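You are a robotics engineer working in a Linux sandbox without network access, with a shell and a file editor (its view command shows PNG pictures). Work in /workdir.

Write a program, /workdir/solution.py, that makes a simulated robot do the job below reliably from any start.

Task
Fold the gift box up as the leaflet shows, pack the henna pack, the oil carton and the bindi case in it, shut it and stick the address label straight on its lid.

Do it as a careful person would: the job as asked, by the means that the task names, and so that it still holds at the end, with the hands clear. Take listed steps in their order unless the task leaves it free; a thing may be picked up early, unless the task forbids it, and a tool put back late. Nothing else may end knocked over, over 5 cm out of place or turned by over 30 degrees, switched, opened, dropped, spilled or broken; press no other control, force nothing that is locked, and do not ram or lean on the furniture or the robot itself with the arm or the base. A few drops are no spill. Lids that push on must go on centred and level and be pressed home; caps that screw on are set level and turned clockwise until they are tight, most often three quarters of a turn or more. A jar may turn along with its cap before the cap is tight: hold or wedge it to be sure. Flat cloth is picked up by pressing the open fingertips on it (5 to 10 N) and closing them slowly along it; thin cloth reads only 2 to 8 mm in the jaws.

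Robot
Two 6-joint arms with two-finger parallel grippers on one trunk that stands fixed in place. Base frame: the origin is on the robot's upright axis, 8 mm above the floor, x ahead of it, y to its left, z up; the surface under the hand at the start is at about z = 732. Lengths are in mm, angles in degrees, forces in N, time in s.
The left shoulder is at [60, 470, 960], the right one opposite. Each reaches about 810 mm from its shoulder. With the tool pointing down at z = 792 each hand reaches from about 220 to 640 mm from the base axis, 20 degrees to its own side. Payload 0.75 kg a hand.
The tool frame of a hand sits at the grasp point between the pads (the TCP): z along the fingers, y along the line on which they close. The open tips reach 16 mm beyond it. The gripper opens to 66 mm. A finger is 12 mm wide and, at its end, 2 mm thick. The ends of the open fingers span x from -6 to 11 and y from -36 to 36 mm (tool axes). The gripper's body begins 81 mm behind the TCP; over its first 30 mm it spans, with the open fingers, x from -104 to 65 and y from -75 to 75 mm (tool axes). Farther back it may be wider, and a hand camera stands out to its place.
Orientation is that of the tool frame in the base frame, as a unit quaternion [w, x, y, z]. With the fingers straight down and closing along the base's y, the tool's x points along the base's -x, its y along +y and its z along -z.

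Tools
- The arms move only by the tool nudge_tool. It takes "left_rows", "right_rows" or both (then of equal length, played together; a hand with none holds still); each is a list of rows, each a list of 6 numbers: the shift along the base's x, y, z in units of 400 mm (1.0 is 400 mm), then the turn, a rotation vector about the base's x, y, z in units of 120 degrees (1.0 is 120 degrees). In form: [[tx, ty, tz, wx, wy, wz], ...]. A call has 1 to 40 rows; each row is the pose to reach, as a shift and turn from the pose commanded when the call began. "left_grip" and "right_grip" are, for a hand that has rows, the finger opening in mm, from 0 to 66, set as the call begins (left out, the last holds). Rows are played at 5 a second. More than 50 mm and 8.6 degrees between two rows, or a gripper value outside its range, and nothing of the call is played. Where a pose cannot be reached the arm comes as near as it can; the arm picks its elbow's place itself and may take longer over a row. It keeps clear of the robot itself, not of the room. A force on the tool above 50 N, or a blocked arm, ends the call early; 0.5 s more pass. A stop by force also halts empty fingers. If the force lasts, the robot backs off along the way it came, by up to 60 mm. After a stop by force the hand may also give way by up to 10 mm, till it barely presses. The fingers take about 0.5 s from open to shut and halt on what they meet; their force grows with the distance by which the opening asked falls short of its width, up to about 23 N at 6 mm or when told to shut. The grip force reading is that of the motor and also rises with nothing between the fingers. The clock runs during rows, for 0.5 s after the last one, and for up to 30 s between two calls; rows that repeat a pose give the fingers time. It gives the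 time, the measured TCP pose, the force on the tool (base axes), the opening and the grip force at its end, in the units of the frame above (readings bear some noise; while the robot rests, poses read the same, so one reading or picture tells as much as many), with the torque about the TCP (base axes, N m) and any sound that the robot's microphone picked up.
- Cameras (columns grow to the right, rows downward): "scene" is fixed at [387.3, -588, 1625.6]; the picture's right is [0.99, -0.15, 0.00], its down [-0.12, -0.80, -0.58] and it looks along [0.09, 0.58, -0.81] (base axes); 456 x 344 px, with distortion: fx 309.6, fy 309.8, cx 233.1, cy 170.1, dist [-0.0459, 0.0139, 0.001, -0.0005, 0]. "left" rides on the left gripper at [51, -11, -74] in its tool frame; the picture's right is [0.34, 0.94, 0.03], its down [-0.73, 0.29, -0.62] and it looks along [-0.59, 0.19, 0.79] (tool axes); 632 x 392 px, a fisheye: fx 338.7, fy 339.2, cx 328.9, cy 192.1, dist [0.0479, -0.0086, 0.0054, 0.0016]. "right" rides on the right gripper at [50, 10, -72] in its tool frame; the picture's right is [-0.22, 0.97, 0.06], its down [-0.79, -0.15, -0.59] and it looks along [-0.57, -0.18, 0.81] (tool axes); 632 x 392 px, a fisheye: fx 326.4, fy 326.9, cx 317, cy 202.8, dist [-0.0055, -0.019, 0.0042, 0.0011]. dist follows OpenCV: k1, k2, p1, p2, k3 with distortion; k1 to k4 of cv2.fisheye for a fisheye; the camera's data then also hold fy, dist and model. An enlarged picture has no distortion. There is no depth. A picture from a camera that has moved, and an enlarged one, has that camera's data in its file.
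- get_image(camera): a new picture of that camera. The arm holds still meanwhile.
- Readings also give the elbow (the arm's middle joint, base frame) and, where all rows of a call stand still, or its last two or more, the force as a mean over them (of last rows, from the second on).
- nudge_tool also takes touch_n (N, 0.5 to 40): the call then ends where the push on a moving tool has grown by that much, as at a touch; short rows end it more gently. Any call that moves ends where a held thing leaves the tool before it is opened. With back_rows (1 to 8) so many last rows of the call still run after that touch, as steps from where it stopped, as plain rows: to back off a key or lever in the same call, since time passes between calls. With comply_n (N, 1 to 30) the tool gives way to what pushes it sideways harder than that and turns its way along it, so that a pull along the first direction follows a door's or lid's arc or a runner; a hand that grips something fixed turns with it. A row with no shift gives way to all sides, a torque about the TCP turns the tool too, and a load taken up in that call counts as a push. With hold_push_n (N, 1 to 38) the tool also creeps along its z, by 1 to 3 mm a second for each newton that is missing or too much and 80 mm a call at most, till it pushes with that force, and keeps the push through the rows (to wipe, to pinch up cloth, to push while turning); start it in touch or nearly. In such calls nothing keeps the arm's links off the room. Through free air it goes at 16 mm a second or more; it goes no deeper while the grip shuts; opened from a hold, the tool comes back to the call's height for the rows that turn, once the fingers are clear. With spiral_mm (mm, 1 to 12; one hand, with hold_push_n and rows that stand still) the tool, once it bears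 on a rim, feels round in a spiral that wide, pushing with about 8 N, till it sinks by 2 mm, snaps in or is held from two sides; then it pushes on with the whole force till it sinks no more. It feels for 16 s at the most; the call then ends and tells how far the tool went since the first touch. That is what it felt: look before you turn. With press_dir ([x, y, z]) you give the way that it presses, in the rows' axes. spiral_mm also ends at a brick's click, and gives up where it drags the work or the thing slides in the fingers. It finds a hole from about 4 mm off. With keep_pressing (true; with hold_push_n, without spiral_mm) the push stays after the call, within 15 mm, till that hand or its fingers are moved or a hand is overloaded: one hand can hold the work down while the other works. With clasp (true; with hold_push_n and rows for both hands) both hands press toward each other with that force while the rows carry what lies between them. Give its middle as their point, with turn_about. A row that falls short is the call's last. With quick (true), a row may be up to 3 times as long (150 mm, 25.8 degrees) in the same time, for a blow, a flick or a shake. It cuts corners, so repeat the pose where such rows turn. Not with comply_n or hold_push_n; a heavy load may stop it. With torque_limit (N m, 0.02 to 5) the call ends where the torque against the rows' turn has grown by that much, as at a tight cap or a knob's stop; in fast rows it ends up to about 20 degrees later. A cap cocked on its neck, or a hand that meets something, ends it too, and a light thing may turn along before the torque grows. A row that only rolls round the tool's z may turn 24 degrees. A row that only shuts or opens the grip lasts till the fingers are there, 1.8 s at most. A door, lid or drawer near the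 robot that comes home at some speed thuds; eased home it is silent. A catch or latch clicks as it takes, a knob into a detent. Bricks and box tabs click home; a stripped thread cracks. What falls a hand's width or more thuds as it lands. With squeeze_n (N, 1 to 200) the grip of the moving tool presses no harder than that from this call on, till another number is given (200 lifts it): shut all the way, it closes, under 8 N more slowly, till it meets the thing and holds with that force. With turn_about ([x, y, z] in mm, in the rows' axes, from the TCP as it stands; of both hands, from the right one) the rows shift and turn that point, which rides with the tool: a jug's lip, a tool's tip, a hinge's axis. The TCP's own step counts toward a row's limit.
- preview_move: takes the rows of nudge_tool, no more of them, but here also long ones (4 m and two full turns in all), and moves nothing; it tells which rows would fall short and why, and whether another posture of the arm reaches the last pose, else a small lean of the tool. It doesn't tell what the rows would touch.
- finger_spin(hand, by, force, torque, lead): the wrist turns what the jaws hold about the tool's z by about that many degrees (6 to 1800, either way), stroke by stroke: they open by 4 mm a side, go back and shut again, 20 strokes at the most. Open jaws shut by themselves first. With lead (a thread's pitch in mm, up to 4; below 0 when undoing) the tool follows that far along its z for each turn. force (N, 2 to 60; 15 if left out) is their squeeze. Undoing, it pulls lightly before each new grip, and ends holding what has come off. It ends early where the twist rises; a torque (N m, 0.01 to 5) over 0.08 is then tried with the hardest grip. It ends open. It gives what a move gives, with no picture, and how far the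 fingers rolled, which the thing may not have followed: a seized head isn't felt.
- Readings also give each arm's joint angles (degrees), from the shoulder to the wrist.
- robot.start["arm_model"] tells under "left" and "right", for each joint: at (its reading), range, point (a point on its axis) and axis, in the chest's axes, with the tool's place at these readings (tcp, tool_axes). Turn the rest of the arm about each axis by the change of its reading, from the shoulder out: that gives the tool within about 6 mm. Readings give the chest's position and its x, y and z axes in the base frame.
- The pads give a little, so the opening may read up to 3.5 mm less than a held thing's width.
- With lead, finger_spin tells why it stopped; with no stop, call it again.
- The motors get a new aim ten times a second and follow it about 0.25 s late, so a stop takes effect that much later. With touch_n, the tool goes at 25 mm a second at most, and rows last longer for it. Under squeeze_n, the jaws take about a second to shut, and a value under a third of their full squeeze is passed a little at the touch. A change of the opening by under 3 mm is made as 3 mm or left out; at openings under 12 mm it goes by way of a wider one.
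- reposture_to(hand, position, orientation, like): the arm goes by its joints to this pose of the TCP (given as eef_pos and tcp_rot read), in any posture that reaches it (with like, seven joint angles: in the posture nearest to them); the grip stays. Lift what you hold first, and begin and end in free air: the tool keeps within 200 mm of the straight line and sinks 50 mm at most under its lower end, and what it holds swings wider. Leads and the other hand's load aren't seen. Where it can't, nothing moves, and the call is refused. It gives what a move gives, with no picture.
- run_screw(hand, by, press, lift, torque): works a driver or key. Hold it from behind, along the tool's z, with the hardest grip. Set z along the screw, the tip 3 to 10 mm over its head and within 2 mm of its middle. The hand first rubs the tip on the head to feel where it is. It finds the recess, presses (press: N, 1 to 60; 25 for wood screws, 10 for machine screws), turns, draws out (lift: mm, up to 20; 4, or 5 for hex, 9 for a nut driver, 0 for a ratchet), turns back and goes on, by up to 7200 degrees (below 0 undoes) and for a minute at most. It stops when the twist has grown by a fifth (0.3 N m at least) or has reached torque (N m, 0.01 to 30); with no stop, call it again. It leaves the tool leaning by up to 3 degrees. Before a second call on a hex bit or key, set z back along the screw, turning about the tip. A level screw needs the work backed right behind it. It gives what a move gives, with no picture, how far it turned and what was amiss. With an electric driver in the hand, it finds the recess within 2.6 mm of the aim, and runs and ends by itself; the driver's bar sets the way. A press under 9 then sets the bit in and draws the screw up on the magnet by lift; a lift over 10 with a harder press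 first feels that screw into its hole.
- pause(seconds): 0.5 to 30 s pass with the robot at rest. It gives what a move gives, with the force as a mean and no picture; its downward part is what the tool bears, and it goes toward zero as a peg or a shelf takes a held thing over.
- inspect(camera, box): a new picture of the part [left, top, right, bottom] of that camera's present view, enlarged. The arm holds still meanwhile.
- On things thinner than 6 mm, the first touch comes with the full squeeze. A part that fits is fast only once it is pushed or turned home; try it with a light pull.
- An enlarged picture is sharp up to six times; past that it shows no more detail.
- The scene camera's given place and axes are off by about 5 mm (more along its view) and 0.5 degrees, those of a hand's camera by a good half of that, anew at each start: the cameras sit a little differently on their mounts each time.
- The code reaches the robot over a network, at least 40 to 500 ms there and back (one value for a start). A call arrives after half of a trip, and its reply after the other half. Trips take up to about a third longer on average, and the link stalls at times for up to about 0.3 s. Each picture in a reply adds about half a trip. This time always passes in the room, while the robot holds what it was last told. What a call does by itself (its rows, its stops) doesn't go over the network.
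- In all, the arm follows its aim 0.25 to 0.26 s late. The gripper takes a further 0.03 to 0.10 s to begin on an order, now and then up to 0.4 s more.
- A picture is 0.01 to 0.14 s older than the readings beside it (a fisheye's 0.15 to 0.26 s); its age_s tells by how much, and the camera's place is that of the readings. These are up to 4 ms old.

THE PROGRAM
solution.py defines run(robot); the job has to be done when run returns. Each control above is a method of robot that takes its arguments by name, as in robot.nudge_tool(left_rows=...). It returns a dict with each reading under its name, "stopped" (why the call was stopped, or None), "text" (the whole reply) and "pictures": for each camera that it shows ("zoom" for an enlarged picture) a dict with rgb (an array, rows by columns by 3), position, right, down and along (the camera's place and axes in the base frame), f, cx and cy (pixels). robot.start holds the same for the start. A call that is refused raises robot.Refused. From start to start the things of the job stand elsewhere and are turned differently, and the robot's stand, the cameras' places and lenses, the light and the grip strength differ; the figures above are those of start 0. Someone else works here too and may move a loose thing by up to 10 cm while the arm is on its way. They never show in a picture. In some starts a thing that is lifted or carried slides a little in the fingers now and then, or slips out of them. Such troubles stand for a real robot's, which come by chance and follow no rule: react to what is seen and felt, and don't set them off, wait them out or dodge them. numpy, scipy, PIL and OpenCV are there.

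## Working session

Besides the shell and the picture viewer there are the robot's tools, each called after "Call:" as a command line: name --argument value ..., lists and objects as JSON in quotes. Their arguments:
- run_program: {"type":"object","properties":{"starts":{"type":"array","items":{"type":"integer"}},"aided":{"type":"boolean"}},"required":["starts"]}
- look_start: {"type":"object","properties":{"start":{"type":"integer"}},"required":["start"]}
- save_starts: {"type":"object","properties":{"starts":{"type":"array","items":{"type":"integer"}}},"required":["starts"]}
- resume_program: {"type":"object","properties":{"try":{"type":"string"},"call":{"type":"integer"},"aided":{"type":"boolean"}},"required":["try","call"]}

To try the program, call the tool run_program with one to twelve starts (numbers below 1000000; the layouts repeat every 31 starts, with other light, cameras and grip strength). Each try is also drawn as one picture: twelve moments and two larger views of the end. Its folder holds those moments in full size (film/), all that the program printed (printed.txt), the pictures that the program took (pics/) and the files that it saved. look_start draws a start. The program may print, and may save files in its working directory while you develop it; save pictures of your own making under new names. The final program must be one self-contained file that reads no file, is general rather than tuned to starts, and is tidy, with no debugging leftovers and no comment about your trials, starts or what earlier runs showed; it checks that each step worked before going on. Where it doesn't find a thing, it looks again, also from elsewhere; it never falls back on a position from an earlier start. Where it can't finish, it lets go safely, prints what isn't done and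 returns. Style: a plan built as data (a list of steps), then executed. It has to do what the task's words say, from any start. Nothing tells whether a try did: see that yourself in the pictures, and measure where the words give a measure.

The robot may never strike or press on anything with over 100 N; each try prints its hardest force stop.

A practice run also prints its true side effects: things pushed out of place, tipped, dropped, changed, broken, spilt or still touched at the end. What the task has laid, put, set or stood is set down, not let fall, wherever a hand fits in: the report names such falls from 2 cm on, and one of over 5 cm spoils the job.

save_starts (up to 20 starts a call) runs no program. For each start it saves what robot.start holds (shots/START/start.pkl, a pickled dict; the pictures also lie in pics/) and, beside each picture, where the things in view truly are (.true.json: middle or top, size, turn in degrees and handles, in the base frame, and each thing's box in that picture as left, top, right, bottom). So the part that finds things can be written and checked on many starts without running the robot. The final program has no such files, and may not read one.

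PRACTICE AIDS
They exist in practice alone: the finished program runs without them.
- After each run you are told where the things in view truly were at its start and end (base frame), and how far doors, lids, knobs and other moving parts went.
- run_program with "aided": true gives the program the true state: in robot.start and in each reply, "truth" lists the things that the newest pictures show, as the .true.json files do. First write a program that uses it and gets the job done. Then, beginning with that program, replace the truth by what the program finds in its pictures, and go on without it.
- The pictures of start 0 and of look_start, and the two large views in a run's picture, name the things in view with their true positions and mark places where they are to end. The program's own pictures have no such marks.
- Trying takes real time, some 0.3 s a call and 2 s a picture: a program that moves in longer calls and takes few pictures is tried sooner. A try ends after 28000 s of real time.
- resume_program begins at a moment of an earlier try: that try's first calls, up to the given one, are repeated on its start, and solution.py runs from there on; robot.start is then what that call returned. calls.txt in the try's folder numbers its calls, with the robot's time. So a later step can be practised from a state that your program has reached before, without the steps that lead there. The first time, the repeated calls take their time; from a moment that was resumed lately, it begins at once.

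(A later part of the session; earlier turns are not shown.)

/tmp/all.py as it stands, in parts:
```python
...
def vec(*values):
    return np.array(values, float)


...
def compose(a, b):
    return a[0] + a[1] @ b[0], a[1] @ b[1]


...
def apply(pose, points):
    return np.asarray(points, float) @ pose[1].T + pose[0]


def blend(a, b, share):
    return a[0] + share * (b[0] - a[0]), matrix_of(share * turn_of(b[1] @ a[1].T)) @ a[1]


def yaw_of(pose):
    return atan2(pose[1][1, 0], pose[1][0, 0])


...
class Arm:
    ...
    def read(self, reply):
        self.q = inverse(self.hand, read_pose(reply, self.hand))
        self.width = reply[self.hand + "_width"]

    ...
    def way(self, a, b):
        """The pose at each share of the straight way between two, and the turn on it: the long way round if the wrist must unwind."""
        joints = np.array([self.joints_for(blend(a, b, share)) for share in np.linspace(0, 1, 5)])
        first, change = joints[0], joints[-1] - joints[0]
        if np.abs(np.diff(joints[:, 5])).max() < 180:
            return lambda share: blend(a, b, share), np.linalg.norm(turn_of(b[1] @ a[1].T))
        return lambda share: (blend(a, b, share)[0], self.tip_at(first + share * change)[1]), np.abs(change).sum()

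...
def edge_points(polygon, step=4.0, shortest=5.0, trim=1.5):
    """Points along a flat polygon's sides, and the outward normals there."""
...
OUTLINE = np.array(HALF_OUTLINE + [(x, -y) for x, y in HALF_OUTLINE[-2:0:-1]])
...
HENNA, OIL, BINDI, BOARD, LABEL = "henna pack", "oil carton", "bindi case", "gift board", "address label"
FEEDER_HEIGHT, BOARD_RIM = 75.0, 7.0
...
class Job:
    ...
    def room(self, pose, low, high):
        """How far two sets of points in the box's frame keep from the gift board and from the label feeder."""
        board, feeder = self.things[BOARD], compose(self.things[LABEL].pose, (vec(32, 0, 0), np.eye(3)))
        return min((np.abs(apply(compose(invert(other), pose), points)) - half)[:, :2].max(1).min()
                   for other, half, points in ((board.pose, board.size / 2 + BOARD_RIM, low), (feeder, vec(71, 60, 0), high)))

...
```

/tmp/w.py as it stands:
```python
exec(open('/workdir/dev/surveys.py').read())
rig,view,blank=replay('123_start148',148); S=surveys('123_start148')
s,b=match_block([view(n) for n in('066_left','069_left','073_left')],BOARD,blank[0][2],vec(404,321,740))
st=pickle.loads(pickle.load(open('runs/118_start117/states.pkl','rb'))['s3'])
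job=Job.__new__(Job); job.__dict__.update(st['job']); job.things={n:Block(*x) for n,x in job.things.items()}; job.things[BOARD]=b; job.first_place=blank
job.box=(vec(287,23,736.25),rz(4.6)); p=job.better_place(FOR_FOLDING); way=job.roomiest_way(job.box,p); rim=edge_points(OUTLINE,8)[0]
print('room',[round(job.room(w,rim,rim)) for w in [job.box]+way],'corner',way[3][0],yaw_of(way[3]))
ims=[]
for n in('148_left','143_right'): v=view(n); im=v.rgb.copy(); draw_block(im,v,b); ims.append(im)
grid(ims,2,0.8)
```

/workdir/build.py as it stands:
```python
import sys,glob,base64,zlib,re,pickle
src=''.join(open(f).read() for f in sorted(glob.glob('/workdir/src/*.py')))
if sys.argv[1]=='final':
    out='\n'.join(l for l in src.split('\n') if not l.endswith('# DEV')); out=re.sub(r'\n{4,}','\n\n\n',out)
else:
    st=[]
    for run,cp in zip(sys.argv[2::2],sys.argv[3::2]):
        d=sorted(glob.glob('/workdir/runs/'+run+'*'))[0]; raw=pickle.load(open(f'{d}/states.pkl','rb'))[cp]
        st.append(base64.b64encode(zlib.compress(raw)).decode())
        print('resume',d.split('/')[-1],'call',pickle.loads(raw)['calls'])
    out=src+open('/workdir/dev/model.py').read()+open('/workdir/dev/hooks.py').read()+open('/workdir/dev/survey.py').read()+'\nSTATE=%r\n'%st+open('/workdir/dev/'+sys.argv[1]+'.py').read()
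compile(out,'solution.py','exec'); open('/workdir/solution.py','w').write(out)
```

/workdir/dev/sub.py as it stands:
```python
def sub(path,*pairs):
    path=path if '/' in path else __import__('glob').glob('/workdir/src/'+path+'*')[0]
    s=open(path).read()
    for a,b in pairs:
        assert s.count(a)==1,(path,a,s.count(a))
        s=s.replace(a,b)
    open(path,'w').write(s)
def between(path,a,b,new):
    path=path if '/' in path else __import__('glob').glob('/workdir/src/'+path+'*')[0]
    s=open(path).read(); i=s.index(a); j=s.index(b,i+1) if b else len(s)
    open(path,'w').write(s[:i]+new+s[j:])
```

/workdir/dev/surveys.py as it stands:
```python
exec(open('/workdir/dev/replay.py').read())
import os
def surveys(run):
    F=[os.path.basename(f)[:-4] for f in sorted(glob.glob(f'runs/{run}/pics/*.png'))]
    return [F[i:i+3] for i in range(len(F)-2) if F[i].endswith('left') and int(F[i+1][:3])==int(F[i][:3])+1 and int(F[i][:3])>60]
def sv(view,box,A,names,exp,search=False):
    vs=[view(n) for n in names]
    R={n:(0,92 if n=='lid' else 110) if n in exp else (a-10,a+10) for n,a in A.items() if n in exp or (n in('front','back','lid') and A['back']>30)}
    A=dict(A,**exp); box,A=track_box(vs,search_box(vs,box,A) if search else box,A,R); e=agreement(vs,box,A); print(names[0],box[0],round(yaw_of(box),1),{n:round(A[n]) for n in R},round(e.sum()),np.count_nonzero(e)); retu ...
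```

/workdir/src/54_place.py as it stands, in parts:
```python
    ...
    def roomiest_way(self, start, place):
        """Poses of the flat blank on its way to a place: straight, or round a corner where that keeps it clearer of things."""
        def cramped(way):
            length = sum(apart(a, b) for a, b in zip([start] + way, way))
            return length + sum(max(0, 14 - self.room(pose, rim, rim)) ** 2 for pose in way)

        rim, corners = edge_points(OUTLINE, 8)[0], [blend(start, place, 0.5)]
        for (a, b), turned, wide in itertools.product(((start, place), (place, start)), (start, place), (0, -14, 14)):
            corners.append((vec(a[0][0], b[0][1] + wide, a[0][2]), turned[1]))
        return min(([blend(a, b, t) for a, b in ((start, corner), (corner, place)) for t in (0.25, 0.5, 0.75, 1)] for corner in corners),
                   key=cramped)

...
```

```bash
cd /workdir && cat > /tmp/w2.py <<'EOF'
exec(open('/tmp/w.py').read())
im=np.full((900,800,3),255,np.uint8)
def P(p): return np.c_[(500-p[:,1])*0.8,(750-p[:,0])*0.8].astype(np.int32)
def poly(pose,pts,c,t=1): cv2.polylines(im,[P(apply(pose,np.c_[pts,np.zeros(len(pts))]))],True,c,t)
h=b.size/2+BOARD_RIM; R=np.array([(-1,-1),(1,-1),(1,1),(-1,1)])
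poly(b.pose,R*h[:2],(0,0,255),2)
l=job.things[LABEL]; poly(compose(l.pose,(vec(32,0,0),np.eye(3))),R*(71,60),(0,0,0),2)
poly(blank,OUTLINE,(200,200,200)); poly(job.box,OUTLINE,(255,0,0)); poly(way[3],OUTLINE,(0,160,0)); poly(p,OUTLINE,(255,0,255))
print('blank',blank[0],yaw_of(blank),'board',b.pose[0],yaw_of(b.pose),b.size)
cv2.imwrite('/tmp/plan.png',im[:520])
EOF
python3 /tmp/w2.py; ls runs/123_start148/pics/*.png | sed 's/.*\///' | sed -n 33,70p | tr '\n' ' '; sed -n 86,160p runs/123_start148/calls.txt | awk '{printf "%s:%s:%s ",$1,$2,substr($4,1,1)}'
```

```text
  match gift board [0.71] [234.1  137.68   8.01]
  place [369.   -20.   736.25] -4 cost 23 now 215
room [20, 21, 23, 25, 26, 18, 16, 11, 7] corner [287.   -34.   736.25] 4.6000000000000005
blank [282.4   24.37 736.25] 5.00448396960948 board [408.69 316.06 740.26] -85.9530941087144 [234.1  137.68   8.01]
086_right.png 091_left.png 092_right.png 095_left.png 109_left.png 110_right.png 112_right.png 116_left.png 122_left.png 123_right.png 125_left.png 140_left.png 141_right.png 143_right.png 148_left.png 149_right.png 152_right.png 166_left.png 167_right.png 169_right.png 187_left.png 188_right.png 190_right.png 207_left.png 208_right.png 210_right.png 224_left.png 225_right.png 227_right.png 256_left.png 257_right.png 259_right.png 273_left.png 274_right.png 276_right.png 297_left.png 298_right.png 300_right.png 86:152.6:n 87:152.6:g 88:152.7:g 89:156.0:n 90:156.0:g 91:159.1:n 92:162.7:n 93:162.7:g 94:165.8:n 95:169.4:n 96:170.9:n 97:171.9:n 98:172.0:g 99:172.1:g 100:175.3:n 101:175.4:g 102:178.4:n 103:186.4:n 104:188.2:n 105:194.3:n 106:195.7:n 107:197.1:n 108:198.0:n 109:204.4:n 110:205.4:n 111:212.0:n 112:213.4:n 113:213.5:g 114:213.6:g 115:216.8:n 116:216.9:g 117:219.9:n 118:221.3:n 119:222.1:n 120:223.1:n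 121:223.2:g 122:223.3:g 123:226.5:n 124:226.6:g 125:229.6:n 126:237.7:n 127:239.6:n 128:243.0:n 129:244.4:n 130:245.9:n 131:246.9:n 132:253.5:n 133:254.4:n 134:260.9:n 135:262.2:n 136:262.3:g 137:262.4:g 138:265.6:n 139:265.7:g 140:268.8:n 141:271.8:n 142:274.3:n 143:276.9:n 144:278.4:n 145:280.9:n 146:283.7:n 147:291.2:n 148:292.8:n 149:293.8:n 150:295.8:n 151:298.4:n 152:300.4:n 153:301.5:n 154:301.6:g 155:301.7:g 156:304.9:n 157:305.0:g 158:308.1:n 159:311.6:n 160:314.0:n 
```

View /tmp/plan.png

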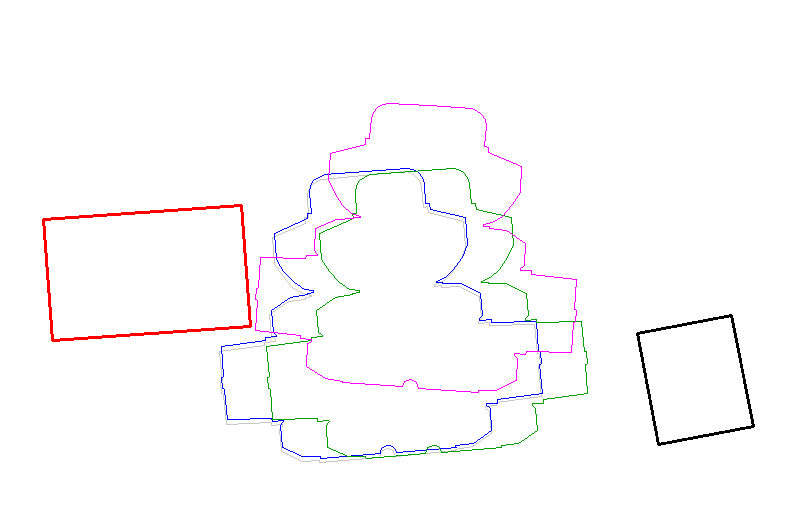

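```bash
cd /workdir && cat dev/dryfull.py | head -70; ls shots | tr '\n' ' '
```

```text
import sys; ARGS=sys.argv[1:]; sys.argv=['x']
exec(open('/workdir/dev/dry.py').read())
refine_box=lambda v,b,a,f:(b,a); agreement=lambda *a:np.ones(3)
import traceback,os
def track_box(v,b,a,r): return b,a
def agreement(*a): return np.ones(9)
def search_block(v,name,*a): return TB[name]
def match_block(v,name,*a): return 1,TB[name]
def fit_block(v,g,*a): return g,np.ones(len(v))
Job.holds=lambda s,g:(setattr(s.arms['left'],'width',g.size[1]-1) or True)
Job.watch_box=lambda s:(s.move("right", [at((-15, 270, 150), attitude(10, 28, -90))], 150, grip=66, dwell=1) or (lambda:True))
Job.packed=lambda s,n:bool(list(itertools.islice(s.look_round('left',s.box[0],270),2)))
_ls=Job.label_sits; Job.label_sits=lambda s:_ls(s) or True
Rig.would_reach=lambda *a:True
if os.environ.get("HOOK"): Job.hooked=lambda *a:True
_rw=Job.roomiest_way
def rw(s,a,b):
    w=_rw(s,a,b); rim=edge_points(OUTLINE,8)[0]; f=lambda p:'(%.0f %.0f %.0f)'%(*p[0][:2],yaw_of(p)); print('  way',f(a),f(w[3]),f(b),[round(s.room(p,rim,rim)) for p in w]); return w
Job.roomiest_way=rw
def one(n):
    global TB
    import io,contextlib; buf=io.StringIO()
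    with contextlib.redirect_stdout(buf):
        T=start_truth(n); b=T['gift box']; job=dry_job(*b['centre'][:2],b['yaw']+90,b['centre'][2]-1.5); job.first_place=job.box
        if glob.glob('/workdir/runs/055_start%d'%n): T=pickle.load(open('/workdir/runs/055_start%d/views.pkl'%n,'rb'))[-1]['truth']
        if glob.glob('/workdir/runs/101_start%d'%n): T=dict(pickle.loads(pickle.load(open('/workdir/runs/101_start%d/states.pkl'%n,'rb'))['s3'])['truth'],**T)
        for f in sorted(glob.glob('/workdir/runs/*_start*/states.pkl'))[::-1]:
            if all(g in T for g in GOODS+(BOARD,LABEL)): break
            if int(f.split('start')[1].split('/')[0])%31==n and int(f.split('/')[3][:3]) in (80,81,82,83,84,85,86,87,88,89,90,95,101,109):
                S=pickle.load(open(f,'rb'))
                if 's3' in S:
                    try: T=dict(pickle.loads(S['s3'])['truth'],**T)
                    except Exception: pass
        TB={g:true_block(g,T) for g in GOODS+(BOARD,LABEL) if g in T}
        if len(TB)<5: return '%d incomplete'%n
        if abs(wrap(yaw_of(TB[LABEL].pose)))>90: TB[LABEL].pose=TB[LABEL].pose[0],TB[LABEL].pose[1]@rz(180)
        P=[]
        for i,s in enumerate(make_plan(job)):
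            if i==0 or i>int(os.environ.get('LAST',99)): continue
            try: s.action(); s.check()
            except Exception: print(i,traceback.format_exc()[-600:]); break
            if 'room' in s.title: P.append('%s %.0f'%(job.box[0][:2].round(),yaw_of(job.box)))
    return '== %d %s\n'%(n,P)+'\n'.join(dict.fromkeys(buf.getvalue().split('\n')))
from multiprocessing import Pool
print(''.join(Pool(2).map(one,eval(ARGS[0]))))
0 1 10 108 11 115 117 119 12 125 128 13 133 14 148 15 16 17 18 19 2 20 21 22 23 24 25 26 27 28 29 3 30 4 5 6 7 78 8 86 9 
```

```bash
cd /workdir && LAST=3 python3 dev/dryfull.py "list(range(31))" 2>&1 | grep -E "==|way" | sed 's/\[.\[.*//' | paste -sd' ' | sed 's/== /\n/g' > /tmp/old.txt
cat > /tmp/p.py <<'EOF'
exec(open('/workdir/dev/sub.py').read())
sub('54',("sum(max(0, 14 - self.room(pose, rim, rim)) ** 2 for pose in way)","sum(max(0, 28 - self.room(pose, rim, rim)) ** 2 / 4 for pose in way)"),("(start, place), (0, -14, 14))","(start, place), (0, -14, 14, -28, 28))"))
EOF
python3 /tmp/p.py;  LAST=3 python3 dev/dryfull.py "list(range(31))" 2>&1 | grep -E "==|way" | sed 's/\[.\[.*//' | paste -sd' ' | sed 's/== /\n/g' > /tmp/new.txt; cat /tmp/old.txt; diff /tmp/old.txt /tmp/new.txt | grep '>'
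```

```text
0    way (367 45 18) (371 42 9) (375 40 0) [56, 54, 53, 52, 51, 50, 50, 50] 
1    way (384 35 -3) (388 -8 -4) (393 -50 -4) [29, 33, 38, 42, 46, 51, 55, 60] 
2    way (312 -44 -2) (340 -47 -5) (369 -50 -8) [23, 21, 19, 17, 15, 14, 12, 10] 
3    way (294 -52 -7) (294 -54 -7) (369 -40 -8) [44, 44, 43, 43, 43, 39, 21, 3] 
4    way (319 -152 7) (319 -104 -8) (381 -90 -8) [14, 30, 26, 18, 17, 10, 8, 2] 
5    way (305 -57 -8) (340 -66 -4) (375 -75 0) [14, 15, 15, 15, 16, 16, 17, 17] 
6    way (293 -26 7) (334 -23 -0) (375 -20 -8) [59, 45, 31, 20, 20, 23, 21, 19] 
7    way (372 -31 17) (374 4 9) (375 40 0) [85, 77, 71, 62, 57, 51, 44, 39] 
8    way (335 2 2) (352 11 3) (369 20 4) [42, 38, 34, 30, 26, 21, 17, 13] 
9    way (356 79 -29) (356 59 -29) (375 45 0) [33, 36, 40, 41, 30, 16, 11, 17] 
10    way (300 -40 -7) (334 -30 -6) (369 -20 -4) [42, 37, 32, 27, 22, 17, 13, 8] 
11    way (373 26 -11) (373 -26 -11) (375 -40 0) [16, 29, 42, 55, 58, 62, 64, 67] 
12    way (324 -16 -1) (350 -20 -2) (375 -25 -4) [54, 55, 51, 47, 43, 39, 35, 31] 
13    way (376 -114 -10) (376 -114 -10) (387 -100 -8) [21, 21, 21, 21, 19, 16, 13, 10] 
14    way (341 -29 19) (358 13 10) (375 55 0) [16, 23, 31, 39, 47, 54, 40, 26] 
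15    way (342 -157 19) (356 -118 10) (369 -80 0) [19, 28, 38, 44, 39, 29, 19, 12] 
16    way (318 -61 0) (318 -94 4) (363 -80 4) [13, 19, 24, 30, 25, 20, 13, 4] 
17    way (400 96 27) (396 96 13) (393 95 0) [19, 20, 18, 19, 19, 17, 17, 19] 
18    way (299 14 1) (375 0 4) (375 30 4) [16, 10, 12, 17, 12, 6, 1, -4] 
19    way (324 -14 0) (350 -27 0) (375 -40 0) [77, 74, 71, 68, 65, 62, 59, 56] 
20    way (283 -69 -5) (329 -54 -2) (375 -40 0) [73, 67, 61, 54, 49, 45, 41, 36] 
21    way (277 -88 6) (326 -76 3) (375 -65 0) [24, 17, 15, 16, 19, 22, 25, 15] 
22    way (338 -18 3) (356 -29 2) (375 -40 0) [50, 51, 53, 55, 51, 47, 43, 38] 
23    way (299 25 -1) (299 -79 -0) (375 -65 0) [3, 12, 20, 29, 22, 19, 15, 15] 
24    way (281 26 6) (281 -34 6) (381 -20 -8) [22, 24, 26, 28, 15, 10, 7, 5] 
25    way (395 28 20) (394 39 12) (393 50 4) [50, 45, 41, 37, 33, 29, 26, 22] 
26    way (333 -7 7) (351 -4 -2) (369 0 -12) [27, 27, 25, 24, 25, 27, 28, 30] 
27    way (228 -45 -4) (228 -100 -4) (375 -100 0) [45, 52, 58, 56, 42, 14, 11, 10] 
28    way (379 -63 45) (377 -12 22) (375 40 0) [57, 61, 58, 55, 54, 46, 30, 16] 
29    way (298 33 55) (336 46 28) (375 60 0) [61, 59, 56, 34, 39, 37, 41, 55] 
30    way (366 -70 -10) (374 -50 -9) (381 -30 -8) [50, 54, 58, 56, 51, 47, 42, 38]
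> 2    way (312 -44 -2) (312 -64 -2) (369 -50 -8) [30, 35, 39, 44, 35, 27, 18, 10] 
> 3    way (294 -52 -7) (294 -54 -8) (369 -40 -8) [45, 45, 45, 44, 45, 40, 22, 3] 
> 4    way (319 -152 7) (319 -118 -8) (381 -90 -8) [13, 26, 35, 31, 24, 17, 10, 2] 
> 5    way (305 -57 -8) (305 -89 -0) (375 -75 0) [21, 28, 36, 43, 37, 30, 24, 17] 
> 6    way (293 -26 7) (293 -34 -8) (375 -20 -8) [57, 55, 49, 41, 30, 26, 23, 19] 
> 8    way (335 2 2) (335 6 4) (369 20 4) [47, 47, 47, 48, 39, 30, 22, 13] 
> 9    way (356 79 -29) (356 31 -29) (375 45 0) [37, 41, 46, 50, 36, 24, 18, 17] 
> 10    way (300 -40 -7) (300 -48 -4) (369 -20 -4) [49, 49, 47, 46, 43, 31, 19, 8] 
> 11    way (373 26 -11) (373 -40 -0) (375 -40 0) [20, 36, 52, 67, 67, 67, 67, 67] 
> 13    way (376 -114 -10) (387 -128 -8) (387 -100 -8) [25, 28, 27, 27, 26, 22, 16, 10] 
> 14    way (341 -29 19) (341 27 -0) (375 55 0) [23, 38, 54, 67, 57, 46, 36, 26] 
> 16    way (318 -61 0) (318 -108 4) (363 -80 4) [17, 26, 34, 44, 34, 23, 14, 4] 
> 17    way (400 96 27) (400 81 -0) (393 95 0) [21, 25, 27, 34, 31, 27, 23, 19] 
> 18    way (299 14 1) (299 2 4) (375 30 4) [30, 34, 37, 41, 22, 5, -1, -4] 
> 21    way (277 -88 6) (277 -93 -0) (375 -65 0) [34, 34, 34, 38, 30, 28, 28, 15] 
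> 23    way (299 25 -1) (299 -93 -0) (375 -65 0) [4, 14, 24, 38, 32, 25, 18, 15] 
> 24    way (281 26 6) (281 -48 6) (381 -20 -8) [22, 25, 28, 34, 24, 17, 10, 5] 
> 25    way (395 28 20) (395 36 20) (393 50 4) [53, 51, 49, 47, 39, 33, 27, 22] 
> 26    way (333 -7 7) (369 -7 -12) (369 0 -12) [28, 28, 32, 37, 35, 34, 32, 30] 
> 27    way (228 -45 -4) (228 -128 -4) (375 -100 0) [46, 58, 50, 39, 44, 24, 18, 10] 
```

```bash
cd /workdir && cat > /tmp/p.py <<'EOF'
exec(open('/workdir/dev/sub.py').read())
sub('54',("sum(max(0, 28 - self.room(pose, rim, rim)) ** 2 / 4 for pose in way)","sum(max(0, margin - self.room(pose, rim, rim)) ** 2 for pose in way)"),("(start, place), (0, -14, 14, -28, 28))","(start, place), (0, -berth, berth))"),
("        rim, corners = edge_points(OUTLINE, 8)[0], [blend(start, place, 0.5)]\n","        margin, berth = (18, 30) if self.clings else (14, 14)\n        rim, corners = edge_points(OUTLINE, 8)[0], [blend(start, place, 0.5)]\n"))
EOF
python3 /tmp/p.py; sed -i 's/job.first_place=job.box$/job.first_place=job.box; job.clings=bool(os.environ.get("CLING"))/' dev/dryfull.py; CLING=1 LAST=3 python3 dev/dryfull.py "list(range(31))" > /tmp/full.txt 2>&1; cat /tmp/full.txt | grep -E "==|way" | sed 's/\[.\[.*//' | paste -sd' ' | sed 's/== /\n/g' > /tmp/new.txt;  diff /tmp/old.txt /tmp/new.txt | grep '>'; grep -v "way\|^$" /tmp/full.txt | cut -c1-110 | grep -B1 -v "==" | head -40
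```

```text
> 2    way (312 -44 -2) (312 -50 -2) (369 -50 -8) [27, 28, 29, 31, 25, 20, 15, 10] 
> 3    way (294 -52 -7) (294 -40 -7) (369 -40 -8) [45, 47, 48, 50, 38, 36, 20, 3] 
> 4    way (319 -152 7) (319 -120 -8) (381 -90 -8) [12, 26, 36, 32, 25, 17, 11, 2] 
> 5    way (305 -57 -8) (305 -75 -0) (375 -75 0) [18, 22, 25, 30, 27, 23, 20, 17] 
> 9    way (356 79 -29) (375 49 -29) (375 45 0) [35, 42, 49, 55, 43, 24, 13, 17] 
> 10    way (300 -40 -7) (300 -50 -7) (369 -20 -4) [49, 47, 44, 43, 44, 32, 20, 8] 
> 11    way (373 26 -11) (373 -40 -11) (375 -40 0) [20, 36, 52, 69, 69, 69, 68, 67] 
> 13    way (376 -114 -10) (387 -114 -10) (387 -100 -8) [23, 22, 20, 20, 17, 17, 14, 10] 
> 16    way (318 -61 0) (318 -110 4) (363 -80 4) [17, 27, 36, 44, 33, 23, 15, 4] 
> 17    way (400 96 27) (400 95 -0) (393 95 0) [20, 19, 17, 22, 21, 20, 20, 19] 
> 18    way (299 14 1) (375 -16 4) (375 30 4) [19, 16, 21, 17, 20, 12, 4, -4] 
> 21    way (277 -88 6) (277 -95 6) (375 -65 0) [35, 36, 36, 38, 19, 19, 23, 15] 
> 23    way (299 25 -1) (299 -95 -0) (375 -65 0) [4, 14, 24, 38, 33, 26, 18, 15] 
> 24    way (281 26 6) (281 -50 6) (381 -20 -8) [23, 25, 28, 36, 26, 18, 11, 5] 
> 27    way (228 -45 -4) (228 -130 -4) (375 -100 0) [46, 59, 49, 38, 43, 25, 18, 10] 
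== 6 ['[375. -20.] -8']
  both/stroke/slide_blank/make_room L hands 8 cam/cam 5
--
== 17 ['[393.  95.] 0']
  both/stroke/slide_blank/make_room L joint 2 j1 5
--
== 24 ['[381. -20.] -8']
  both/stroke/slide_blank/make_room L hands 6 cam/cam 5
--
== 27 ['[ 375. -100.] -0']
  hover/survey/make_room R plate -2 fin+1 7
  hover/stand_by/survey R plate -2 fin+1 3
  both/stroke/slide_blank/make_room L hands 8 cam/cam 5
```

```bash
cd /workdir && python3 build.py final && cp solution.py dev/solution_127.py && wc -l solution.py && awk 'length>140' solution.py | wc -l && grep -n "DEV\|log(\|traceback\|pickle" solution.py
```

```text
1950 solution.py
0
458:        pink = np.log(self.smooth() + 12) @ np.float32([0.3, -1, 0.7])
465:        tint = np.log(self.smooth() + 12) @ np.float32([[1, 0], [-1, -1], [0, 1]])
740:    levels = np.log(view.smooth() + 12)
757:    levels = np.where(view.fingers, np.nan, np.moveaxis(np.log(view.smooth() + 12), -1, 0))
```

Call:
run_program --starts '[148,115,135,136,137,138,140,141,142,143,144,145]'

```text
start 148: the program ran to its end; ended at 1695 s after 789 calls; force stops 0; side effects: none; picture: runs/127_start148/film.png
truly, at the start (base frame, mm): gift box middle [281.0, 26.0, 737.0], turned -84.0 degrees; henna pack middle [400.0, 220.0, 753.0], turned -1.0 degrees; gift box inside top [285.0, 26.0, 739.0], turned -84.0 degrees; oil carton middle [406.0, 306.0, 755.0], turned -24.0 degrees; bindi case middle [411.0, 381.0, 752.0], turned -44.0 degrees; address label middle [242.0, -374.0, 811.0], turned -79.0 degrees; gift box right back ear middle [367.0, -73.0, 737.0], turned to 0.0 degrees (shut 90.0, open 0.0); gift box right outer wall middle [292.0, -88.0, 737.0], turned to -0.0 degrees (shut 90.0, open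 0.0); gift box right wall top middle [295.0, -118.0, 737.0], turned to -0.0 degrees (shut 90.0, open 0.0); gift box right lid wing middle [444.0, -55.0, 737.0], turned to 0.0 degrees (shut 90.0, open 0.0); gift box right inner wall middle [298.0, -147.0, 737.0], turned to -0.0 degrees (shut 90.0, open 0.0); gift box back wall middle [359.0, 34.0, 737.0], turned to -0.0 degrees (shut 90.0, open 0.0); gift box right front ear middle [215.0, -88.0, 737.0], turned to -0.0 degrees (shut 90.0, open 0.0); gift box lid middle [434.0, 41.0, 737.0], turned to -0.0 degrees (shut 90.0, open 0.0); gift box front wall middle [203.0, 19.0, 737.0], turned to 0.0 degrees (shut 90.0, open 0.0); gift board middle [404.0, 321.0, 740.0], turned -175.0 degrees
truly, at the end (base frame, mm): address label middle [382.0, 3.0, 790.0], turned -93.0 degrees; label feeder middle [316.0, -358.0, 773.0], turned -68.0 degrees; gift board middle [407.0, 326.0, 740.0], turned -175.0 degrees; gift box right wall top middle [378.0, -84.0, 790.0], turned to 93.1 degrees (shut 90.0, open 0.0); gift box left wall top middle [385.0, 86.0, 791.0], turned to 90.3 degrees (shut 90.0, open 0.0); gift box right outer wall middle [378.0, -88.0, 764.0], turned to 89.5 degrees (shut 90.0, open 0.0); gift box right inner wall middle [379.0, -80.0, 764.0], turned to 86.1 degrees (shut 90.0, open 0.0); gift box right lid wing middle [379.0, -76.0, 769.0], turned to 88.8 degrees (shut 90.0, open 0.0); gift box left inner wall middle [385.0, 82.0, 765.0], turned to 89.0 degrees (shut 90.0, open 0.0); gift box lid middle [382.0, 1.0, 788.0], turned to 91.5 degrees (shut 90.0, open 0.0)
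truly, parts that move: gift box right back ear turns from 90 (shut) to 0 (open) degrees: 0 at the start, -0.9 to 149.7 on the way, 89.4 at the end; gift box right outer wall turns from 90 (shut) to 0 (open) degrees: -0 at the start, -0.8 to 91.2 on the way, 89.5 at the end; gift box right wall top turns from 90 (shut) to 0 (open) degrees: -0 at the start, -0.4 to 97.8 on the way, 93.1 at the end; gift box right lid wing turns from 90 (shut) to 0 (open) degrees: 0 at the start, -1.9 to 147.6 on the way, 88.8 at the end; gift box right inner wall turns from 90 (shut) to 0 (open) degrees: -0 at the start, -0 to 110.3 on the way, 86.1 at the end; gift box back wall turns from 90 (shut) to 0 (open) degrees: -0 at the start, -0 to 109.1 on the way, 91.2 at the end; gift box right front ear turns from 90 (shut) to 0 (open) degrees: -0 at the start, -6.3 to 158.7 on the way, 89.4 at the end; gift box lid turns from 90 (shut) to 0 (open) degrees: -0 at the start, -2.9 to 91.5 on the way, 91.5 at the end
The box is folded, packed, shut and labelled.

start 115: the program ran to its end; ended at 1473 s after 675 calls; force stops 0; side effects: none; picture: runs/127_start115/film.png
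truly, at the start (base frame, mm): gift box middle [338.0, -18.0, 745.0], turned -87.0 degrees; henna pack middle [448.0, 392.0, 761.0], turned -153.0 degrees; gift box inside top [342.0, -17.0, 747.0], turned -87.0 degrees; oil carton middle [503.0, 326.0, 763.0], turned 128.0 degrees; bindi case middle [537.0, 249.0, 761.0], turned -19.0 degrees; address label middle [366.0, -395.0, 819.0], turned -92.0 degrees; gift box right outer wall middle [344.0, -132.0, 745.0], turned to -0.0 degrees (shut 90.0, open 0.0); gift box right wall top middle [345.0, -162.0, 745.0], turned to -0.0 degrees (shut 90.0, open 0.0); gift box right front ear middle [267.0, -128.0, 745.0], turned to -0.0 degrees (shut 90.0, open 0.0); gift box right inner wall middle [346.0, -191.0, 745.0], turned to -0.0 degrees (shut 90.0, open 0.0); gift box right back ear middle [420.0, -121.0, 745.0], turned to 0.0 degrees (shut 90.0, open 0.0); gift box left inner wall middle [330.0, 156.0, 745.0], turned to -0.0 degrees (shut 90.0, open 0.0); gift box left wall top middle [331.0, 127.0, 745.0], turned to -0.0 degrees (shut 90.0, open 0.0); gift box front wall middle [261.0, -21.0, 745.0], turned to 0.0 degrees (shut 90.0, open 0.0); gift box left back ear middle [410.0, 93.0, 745.0], turned to 0.0 degrees (shut 90.0, open 0.0); gift box back wall middle [416.0, -14.0, 745.0], turned to -0.0 degrees (shut 90.0, open 0.0)
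truly, at the end (base frame, mm): address label middle [378.0, 0.0, 798.0], turned -88.0 degrees; label feeder middle [410.0, -396.0, 781.0], turned -92.0 degrees; gift board middle [493.0, 325.0, 748.0], turned 21.0 degrees; gift box right wall top middle [383.0, -85.0, 798.0], turned to 91.2 degrees (shut 90.0, open 0.0); gift box left wall top middle [378.0, 86.0, 799.0], turned to 83.9 degrees (shut 90.0, open 0.0); gift box right outer wall middle [383.0, -88.0, 772.0], turned to 89.5 degrees (shut 90.0, open 0.0); gift box left outer wall middle [378.0, 89.0, 772.0], turned to 89.5 degrees (shut 90.0, open 0.0); gift box right inner wall middle [383.0, -81.0, 772.0], turned to 88.0 degrees (shut 90.0, open 0.0); gift box right lid wing middle [384.0, -77.0, 777.0], turned to 88.8 degrees (shut 90.0, open 0.0); gift box left inner wall middle [378.0, 82.0, 773.0], turned to 95.3 degrees (shut 90.0, open 0.0); gift box lid middle [381.0, 1.0, 796.0], turned to 91.5 degrees (shut 90.0, open 0.0); gift box front wall middle [329.0, -1.0, 772.0], turned to 89.3 degrees (shut 90.0, open 0.0); gift box tuck flap middle [332.0, -1.0, 771.0], turned to 88.0 degrees (shut 90.0, open 0.0)
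truly, parts that move: gift box right outer wall turns from 90 (shut) to 0 (open) degrees: -0 at the start, -0 to 91.1 on the way, 89.5 at the end; gift box right wall top turns from 90 (shut) to 0 (open) degrees: -0 at the start, -0.1 to 98.3 on the way, 91.2 at the end; gift box right front ear turns from 90 (shut) to 0 (open) degrees: -0 at the start, -5.9 to 153.6 on the way, 89.4 at the end; gift box right inner wall turns from 90 (shut) to 0 (open) degrees: -0 at the start, -0.1 to 111.1 on the way, 88 at the end; gift box right back ear turns from 90 (shut) to 0 (open) degrees: 0 at the start, -1.1 to 155 on the way, 89.4 at the end; gift box left inner wall turns from 90 (shut) to 0 (open) degrees: -0 at the start, -0.1 to 111.1 on the way, 95.3 at the end; gift box left wall top turns from 90 (shut) to 0 (open) degrees: -0 at the start, -0.6 to 98.4 on the way, 83.9 at the end; gift box front wall turns from 90 (shut) to 0 (open) degrees: 0 at the start, 0 to 137.5 on the way, 89.3 at the end
The box is folded, packed, shut and labelled.

start 135: the program ran to its end; ended at 1523 s after 693 calls; force stops 0; side effects: none; picture: runs/127_start135/film.png
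truly, at the start (base frame, mm): gift box middle [373.0, 26.0, 741.0], turned -101.0 degrees; henna pack middle [505.0, 242.0, 756.0], turned -20.0 degrees; gift box inside top [377.0, 25.0, 743.0], turned -101.0 degrees; oil carton middle [501.0, 334.0, 759.0], turned 65.0 degrees; bindi case middle [537.0, 418.0, 755.0], turned -166.0 degrees; address label middle [471.0, -363.0, 815.0], turned -122.0 degrees; gift box right outer wall middle [351.0, -87.0, 741.0], turned to -0.0 degrees (shut 90.0, open 0.0); gift box right front ear middle [277.0, -65.0, 741.0], turned to -0.0 degrees (shut 90.0, open 0.0); gift box front wall middle [297.0, 41.0, 741.0], turned to 0.0 degrees (shut 90.0, open 0.0); gift box right wall top middle [345.0, -116.0, 741.0], turned to -0.0 degrees (shut 90.0, open 0.0); gift box right back ear middle [427.0, -94.0, 741.0], turned to 0.0 degrees (shut 90.0, open 0.0); gift box back wall middle [450.0, 11.0, 741.0], turned to -0.0 degrees (shut 90.0, open 0.0); gift box right inner wall middle [339.0, -145.0, 741.0], turned to 0.0 degrees (shut 90.0, open 0.0); gift box left outer wall middle [395.0, 139.0, 741.0], turned to -0.0 degrees (shut 90.0, open 0.0); gift box right lid wing middle [507.0, -99.0, 741.0], turned to 0.0 degrees (shut 90.0, open 0.0); gift box left front ear middle [318.0, 146.0, 741.0], turned to -0.0 degrees (shut 90.0, open 0.0)
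truly, at the end (base frame, mm): address label middle [399.0, 5.0, 794.0], turned -93.0 degrees; label feeder middle [508.0, -387.0, 777.0], turned -122.0 degrees; gift board middle [514.0, 336.0, 744.0], turned 170.0 degrees; gift box left wall top middle [402.0, 89.0, 795.0], turned to 85.5 degrees (shut 90.0, open 0.0); gift box right wall top middle [394.0, -81.0, 794.0], turned to 94.8 degrees (shut 90.0, open 0.0); gift box left outer wall middle [402.0, 92.0, 768.0], turned to 89.5 degrees (shut 90.0, open 0.0); gift box right outer wall middle [393.0, -85.0, 768.0], turned to 89.5 degrees (shut 90.0, open 0.0); gift box left inner wall middle [402.0, 85.0, 769.0], turned to 93.7 degrees (shut 90.0, open 0.0); gift box left lid wing middle [402.0, 81.0, 773.0], turned to 88.8 degrees (shut 90.0, open 0.0); gift box right inner wall middle [394.0, -77.0, 768.0], turned to 84.4 degrees (shut 90.0, open 0.0); gift box right lid wing middle [395.0, -73.0, 773.0], turned to 90.6 degrees (shut 90.0, open 0.0); gift box lid middle [398.0, 4.0, 792.0], turned to 91.5 degrees (shut 90.0, open 0.0)
truly, parts that move: gift box right outer wall turns from 90 (shut) to 0 (open) degrees: -0 at the start, -1.5 to 91 on the way, 89.5 at the end; gift box right front ear turns from 90 (shut) to 0 (open) degrees: -0 at the start, -6.5 to 155.7 on the way, 89.4 at the end; gift box front wall turns from 90 (shut) to 0 (open) degrees: 0 at the start, 0 to 137.8 on the way, 89.3 at the end; gift box right wall top turns from 90 (shut) to 0 (open) degrees: -0 at the start, -0.1 to 99.1 on the way, 94.8 at the end; gift box right back ear turns from 90 (shut) to 0 (open) degrees: 0 at the start, -1 to 154.3 on the way, 89.4 at the end; gift box back wall turns from 90 (shut) to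 0 (open) degrees: -0 at the start, -0 to 107.5 on the way, 91.1 at the end; gift box right inner wall turns from 90 (shut) to 0 (open) degrees: 0 at the start, -0.1 to 111.6 on the way, 84.4 at the end; gift box left outer wall turns from 90 (shut) to 0 (open) degrees: -0 at the start, -0.8 to 90.5 on the way, 89.5 at the end
The box is folded, packed, shut and labelled.

start 136: the program ran to its end; ended at 1504 s after 678 calls; force stops 0; side effects: none; picture: runs/127_start136/film.png
truly, at the start (base frame, mm): gift box middle [324.0, -16.0, 744.0], turned -91.0 degrees; henna pack middle [565.0, 366.0, 758.0], turned 132.0 degrees; gift box inside top [328.0, -16.0, 745.0], turned -91.0 degrees; oil carton middle [484.0, 341.0, 762.0], turned -70.0 degrees; bindi case middle [451.0, 245.0, 758.0], turned -143.0 degrees; address label middle [367.0, -391.0, 818.0], turned -120.0 degrees; gift box left inner wall middle [326.0, 158.0, 744.0], turned to -0.0 degrees (shut 90.0, open 0.0); gift box left wall top middle [326.0, 129.0, 744.0], turned to -0.0 degrees (shut 90.0, open 0.0); gift box left outer wall middle [325.0, 99.0, 744.0], turned to -0.0 degrees (shut 90.0, open 0.0); gift box left back ear middle [402.0, 91.0, 744.0], turned to 0.0 degrees (shut 90.0, open 0.0); gift box left front ear middle [249.0, 93.0, 744.0], turned to -0.0 degrees (shut 90.0, open 0.0); gift board middle [501.0, 317.0, 746.0], turned -43.0 degrees; gift box left lid wing middle [480.0, 79.0, 744.0], turned to 0.0 degrees (shut 90.0, open 0.0); gift box back wall middle [402.0, -17.0, 744.0], turned to -0.0 degrees (shut 90.0, open 0.0); gift box front wall middle [246.0, -15.0, 744.0], turned to 0.0 degrees (shut 90.0, open 0.0); gift box right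 front ear middle [246.0, -122.0, 744.0], turned to -0.0 degrees (shut 90.0, open 0.0)
truly, at the end (base frame, mm): address label middle [377.0, 5.0, 796.0], turned -88.0 degrees; label feeder middle [405.0, -413.0, 780.0], turned -120.0 degrees; gift board middle [501.0, 317.0, 746.0], turned -43.0 degrees; gift box left wall top middle [372.0, 90.0, 797.0], turned to 93.8 degrees (shut 90.0, open 0.0); gift box right wall top middle [379.0, -80.0, 797.0], turned to 94.8 degrees (shut 90.0, open 0.0); gift box left outer wall middle [372.0, 93.0, 771.0], turned to 89.5 degrees (shut 90.0, open 0.0); gift box right front ear middle [350.0, -81.0, 769.0], turned to 89.4 degrees (shut 90.0, open 0.0); gift box right outer wall middle [379.0, -84.0, 771.0], turned to 89.5 degrees (shut 90.0, open 0.0); gift box left inner wall middle [372.0, 86.0, 771.0], turned to 85.4 degrees (shut 90.0, open 0.0); gift box right inner wall middle [379.0, -77.0, 771.0], turned to 84.4 degrees (shut 90.0, open 0.0); gift box right lid wing middle [380.0, -72.0, 775.0], turned to 88.8 degrees (shut 90.0, open 0.0); gift box lid middle [376.0, 5.0, 795.0], turned to 91.5 degrees (shut 90.0, open 0.0)
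truly, parts that move: gift box left inner wall turns from 90 (shut) to 0 (open) degrees: -0 at the start, -0 to 109.3 on the way, 85.4 at the end; gift box left wall top turns from 90 (shut) to 0 (open) degrees: -0 at the start, -0.6 to 98.7 on the way, 93.8 at the end; gift box left outer wall turns from 90 (shut) to 0 (open) degrees: -0 at the start, -0.1 to 90.5 on the way, 89.5 at the end; gift box left back ear turns from 90 (shut) to 0 (open) degrees: 0 at the start, -5.7 to 150.7 on the way, 89.4 at the end; gift box left front ear turns from 90 (shut) to 0 (open) degrees: -0 at the start, -4.8 to 161.4 on the way, 89.4 at the end; gift box left lid wing turns from 90 (shut) to 0 (open) degrees: 0 at the start, -18.7 to 149.8 on the way, 89.3 at the end; gift box back wall turns from 90 (shut) to 0 (open) degrees: -0 at the start, -0 to 108.5 on the way, 91.2 at the end; gift box front wall turns from 90 (shut) to 0 (open) degrees: 0 at the start, 0 to 136.9 on the way, 89.3 at the end
The box is folded, packed, shut and labelled.

start 137: the program ran to its end; ended at 1447 s after 698 calls; force stops 0; side effects: none; picture: runs/127_start137/film.png
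truly, at the start (base frame, mm): gift box middle [376.0, -114.0, 750.0], turned -100.0 degrees; henna pack middle [558.0, 292.0, 764.0], turned 127.0 degrees; gift box inside top [379.0, -115.0, 751.0], turned -100.0 degrees; oil carton middle [492.0, 243.0, 767.0], turned -151.0 degrees; bindi case middle [403.0, 224.0, 763.0], turned -34.0 degrees; address label middle [387.0, -433.0, 823.0], turned -126.0 degrees; gift box left inner wall middle [406.0, 57.0, 750.0], turned to -0.0 degrees (shut 90.0, open 0.0); gift box left wall top middle [401.0, 28.0, 750.0], turned to -0.0 degrees (shut 90.0, open 0.0); gift box left outer wall middle [396.0, -1.0, 750.0], turned to -0.0 degrees (shut 90.0, open 0.0); gift board middle [479.0, 243.0, 752.0], turned -60.0 degrees; gift box left front ear middle [319.0, 5.0, 750.0], turned to -0.0 degrees (shut 90.0, open 0.0); gift box left back ear middle [470.0, -22.0, 750.0], turned to 0.0 degrees (shut 90.0, open 0.0); gift box right outer wall middle [355.0, -227.0, 750.0], turned to -0.0 degrees (shut 90.0, open 0.0); gift box right wall top middle [350.0, -257.0, 750.0], turned to -0.0 degrees (shut 90.0, open 0.0); gift box right back ear middle [432.0, -233.0, 750.0], turned to 0.0 degrees (shut 90.0, open 0.0); gift box right front ear middle [281.0, -206.0, 750.0], turned to -0.0 degrees (shut 90.0, open 0.0)
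truly, at the end (base frame, mm): gift box middle [387.0, 231.0, 757.0], turned -128.0 degrees; henna pack middle [410.0, 207.0, 767.0], turned 52.0 degrees; gift box inside top [390.0, 228.0, 759.0], turned -128.0 degrees; oil carton middle [361.0, 208.0, 770.0], turned -129.0 degrees; bindi case middle [401.0, 275.0, 766.0], turned 141.0 degrees; address label middle [387.0, -433.0, 823.0], turned -126.0 degrees; gift box tuck flap middle [396.0, 224.0, 909.0], turned to 78.0 degrees (shut 90.0, open 0.0); gift box left lid wing middle [458.0, 281.0, 857.0], turned to 70.6 degrees (shut 90.0, open 0.0); gift box left wall top middle [440.0, 297.0, 810.0], turned to 94.5 degrees (shut 90.0, open 0.0); gift box lid middle [420.0, 204.0, 859.0], turned to 8.6 degrees (shut 90.0, open 0.0); gift box left front ear middle [417.0, 316.0, 782.0], turned to 89.4 degrees (shut 90.0, open 0.0); label feeder middle [423.0, -458.0, 786.0], turned -126.0 degrees; gift box front wall middle [347.0, 263.0, 783.0], turned to 89.6 degrees (shut 90.0, open 0.0); gift box left inner wall middle [438.0, 294.0, 784.0], turned to 84.8 degrees (shut 90.0, open 0.0); gift box left outer wall middle [442.0, 300.0, 784.0], turned to 89.5 degrees (shut 90.0, open 0.0); gift box right lid wing middle [357.0, 155.0, 857.0], turned to 86.5 degrees (shut 90.0, open 0.0)
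truly, parts that move: gift box left inner wall turns from 90 (shut) to 0 (open) degrees: -0 at the start, -0 to 109.9 on the way, 84.8 at the end; gift box left wall top turns from 90 (shut) to 0 (open) degrees: -0 at the start, -0.6 to 98.5 on the way, 94.5 at the end; gift box left outer wall turns from 90 (shut) to 0 (open) degrees: -0 at the start, -0.2 to 90.5 on the way, 89.5 at the end; gift box left front ear turns from 90 (shut) to 0 (open) degrees: -0 at the start, -1.5 to 159.8 on the way, 89.4 at the end; gift box left back ear turns from 90 (shut) to 0 (open) degrees: 0 at the start, -5.8 to 152 on the way, 89.4 at the end; gift box right outer wall turns from 90 (shut) to 0 (open) degrees: -0 at the start, -0 to 91.1 on the way, 89.5 at the end; gift box right wall top turns from 90 (shut) to 0 (open) degrees: -0 at the start, -0 to 98.1 on the way, 93.6 at the end; gift box right back ear turns from 90 (shut) to 0 (open) degrees: 0 at the start, -1.1 to 152.4 on the way, 89.4 at the end
Could not shut the lid: the box does not look as it should. Not done: shut the lid; peel the label off its feeder; stick the label on the lid.

start 138: the program ran to its end; ended at 1755 s after 679 calls; force stops 0; side effects: none; picture: runs/127_start138/film.png
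truly, at the start (base frame, mm): gift box middle [341.0, -29.0, 750.0], turned -71.0 degrees; henna pack middle [282.0, 467.0, 766.0], turned 71.0 degrees; gift box inside top [345.0, -28.0, 752.0], turned -71.0 degrees; oil carton middle [354.0, 431.0, 768.0], turned -33.0 degrees; bindi case middle [417.0, 366.0, 764.0], turned -45.0 degrees; address label middle [436.0, -293.0, 824.0], turned -54.0 degrees; gift box back wall middle [415.0, -4.0, 750.0], turned to -0.0 degrees (shut 90.0, open 0.0); gift box left outer wall middle [304.0, 80.0, 750.0], turned to -0.0 degrees (shut 90.0, open 0.0); gift box left back ear middle [379.0, 97.0, 750.0], turned to 0.0 degrees (shut 90.0, open 0.0); gift box front wall middle [267.0, -54.0, 750.0], turned to 0.0 degrees (shut 90.0, open 0.0); gift box left wall top middle [294.0, 108.0, 750.0], turned to -0.0 degrees (shut 90.0, open 0.0); gift box left front ear middle [234.0, 48.0, 750.0], turned to -0.0 degrees (shut 90.0, open 0.0); gift box lid middle [487.0, 21.0, 750.0], turned to -0.0 degrees (shut 90.0, open 0.0); gift box right outer wall middle [378.0, -138.0, 750.0], turned to -0.0 degrees (shut 90.0, open 0.0); gift box right back ear middle [448.0, -106.0, 750.0], turned to 0.0 degrees (shut 90.0, open 0.0); gift box left inner wall middle [285.0, 135.0, 750.0], turned to -0.0 degrees (shut 90.0, open 0.0)
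truly, at the end (base frame, mm): gift box middle [392.0, 42.0, 750.0], turned -88.0 degrees; address label middle [436.0, -293.0, 824.0], turned -54.0 degrees; gift board middle [358.0, 420.0, 753.0], turned 58.0 degrees; label feeder middle [471.0, -267.0, 786.0], turned -54.0 degrees; gift box left wall top middle [390.0, 127.0, 803.0], turned to 94.5 degrees (shut 90.0, open 0.0); gift box left lid wing middle [388.0, 119.0, 799.0], turned to 88.3 degrees (shut 90.0, open 0.0); gift box left outer wall middle [390.0, 130.0, 777.0], turned to 89.5 degrees (shut 90.0, open 0.0); gift box left inner wall middle [390.0, 123.0, 777.0], turned to 84.7 degrees (shut 90.0, open 0.0); gift box lid middle [397.0, 42.0, 817.0], turned to 74.6 degrees (shut 90.0, open 0.0); gift box tuck flap middle [346.0, 40.0, 808.0], turned to 99.7 degrees (shut 90.0, open 0.0); gift box right wall top middle [395.0, -43.0, 804.0], turned to 83.6 degrees (shut 90.0, open 0.0); gift box right lid wing middle [393.0, -36.0, 799.0], turned to 88.3 degrees (shut 90.0, open 0.0); gift box right outer wall middle [395.0, -47.0, 777.0], turned to 89.5 degrees (shut 90.0, open 0.0); gift box front wall middle [341.0, 40.0, 777.0], turned to 89.5 degrees (shut 90.0, open 0.0); gift box right inner wall middle [395.0, -40.0, 778.0], turned to 95.6 degrees (shut 90.0, open 0.0); gift box back wall middle [444.0, 43.0, 777.0], turned to 89.4 degrees (shut 90.0, open 0.0)
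truly, parts that move: gift box back wall turns from 90 (shut) to 0 (open) degrees: -0 at the start, -0 to 110.2 on the way, 89.4 at the end; gift box left outer wall turns from 90 (shut) to 0 (open) degrees: -0 at the start, -0 to 90.5 on the way, 89.5 at the end; gift box left back ear turns from 90 (shut) to 0 (open) degrees: 0 at the start, -0.9 to 153.9 on the way, 89.4 at the end; gift box front wall turns from 90 (shut) to 0 (open) degrees: 0 at the start, 0 to 136.5 on the way, 89.5 at the end; gift box left wall top turns from 90 (shut) to 0 (open) degrees: -0 at the start, -0 to 99.1 on the way, 94.5 at the end; gift box left front ear turns from 90 (shut) to 0 (open) degrees: -0 at the start, -3.9 to 155.2 on the way, 89.4 at the end; gift box lid turns from 90 (shut) to 0 (open) degrees: -0 at the start, -3.9 to 76.6 on the way, 74.6 at the end; gift box right outer wall turns from 90 (shut) to 0 (open) degrees: -0 at the start, -0.1 to 91.3 on the way, 89.5 at the end
Could not shut the lid: its check failed. Not done: shut the lid; peel the label off its feeder; stick the label on the lid.

start 140: the program ran to its end; ended at 1576 s after 704 calls; force stops 0; side effects: none; picture: runs/127_start140/film.png
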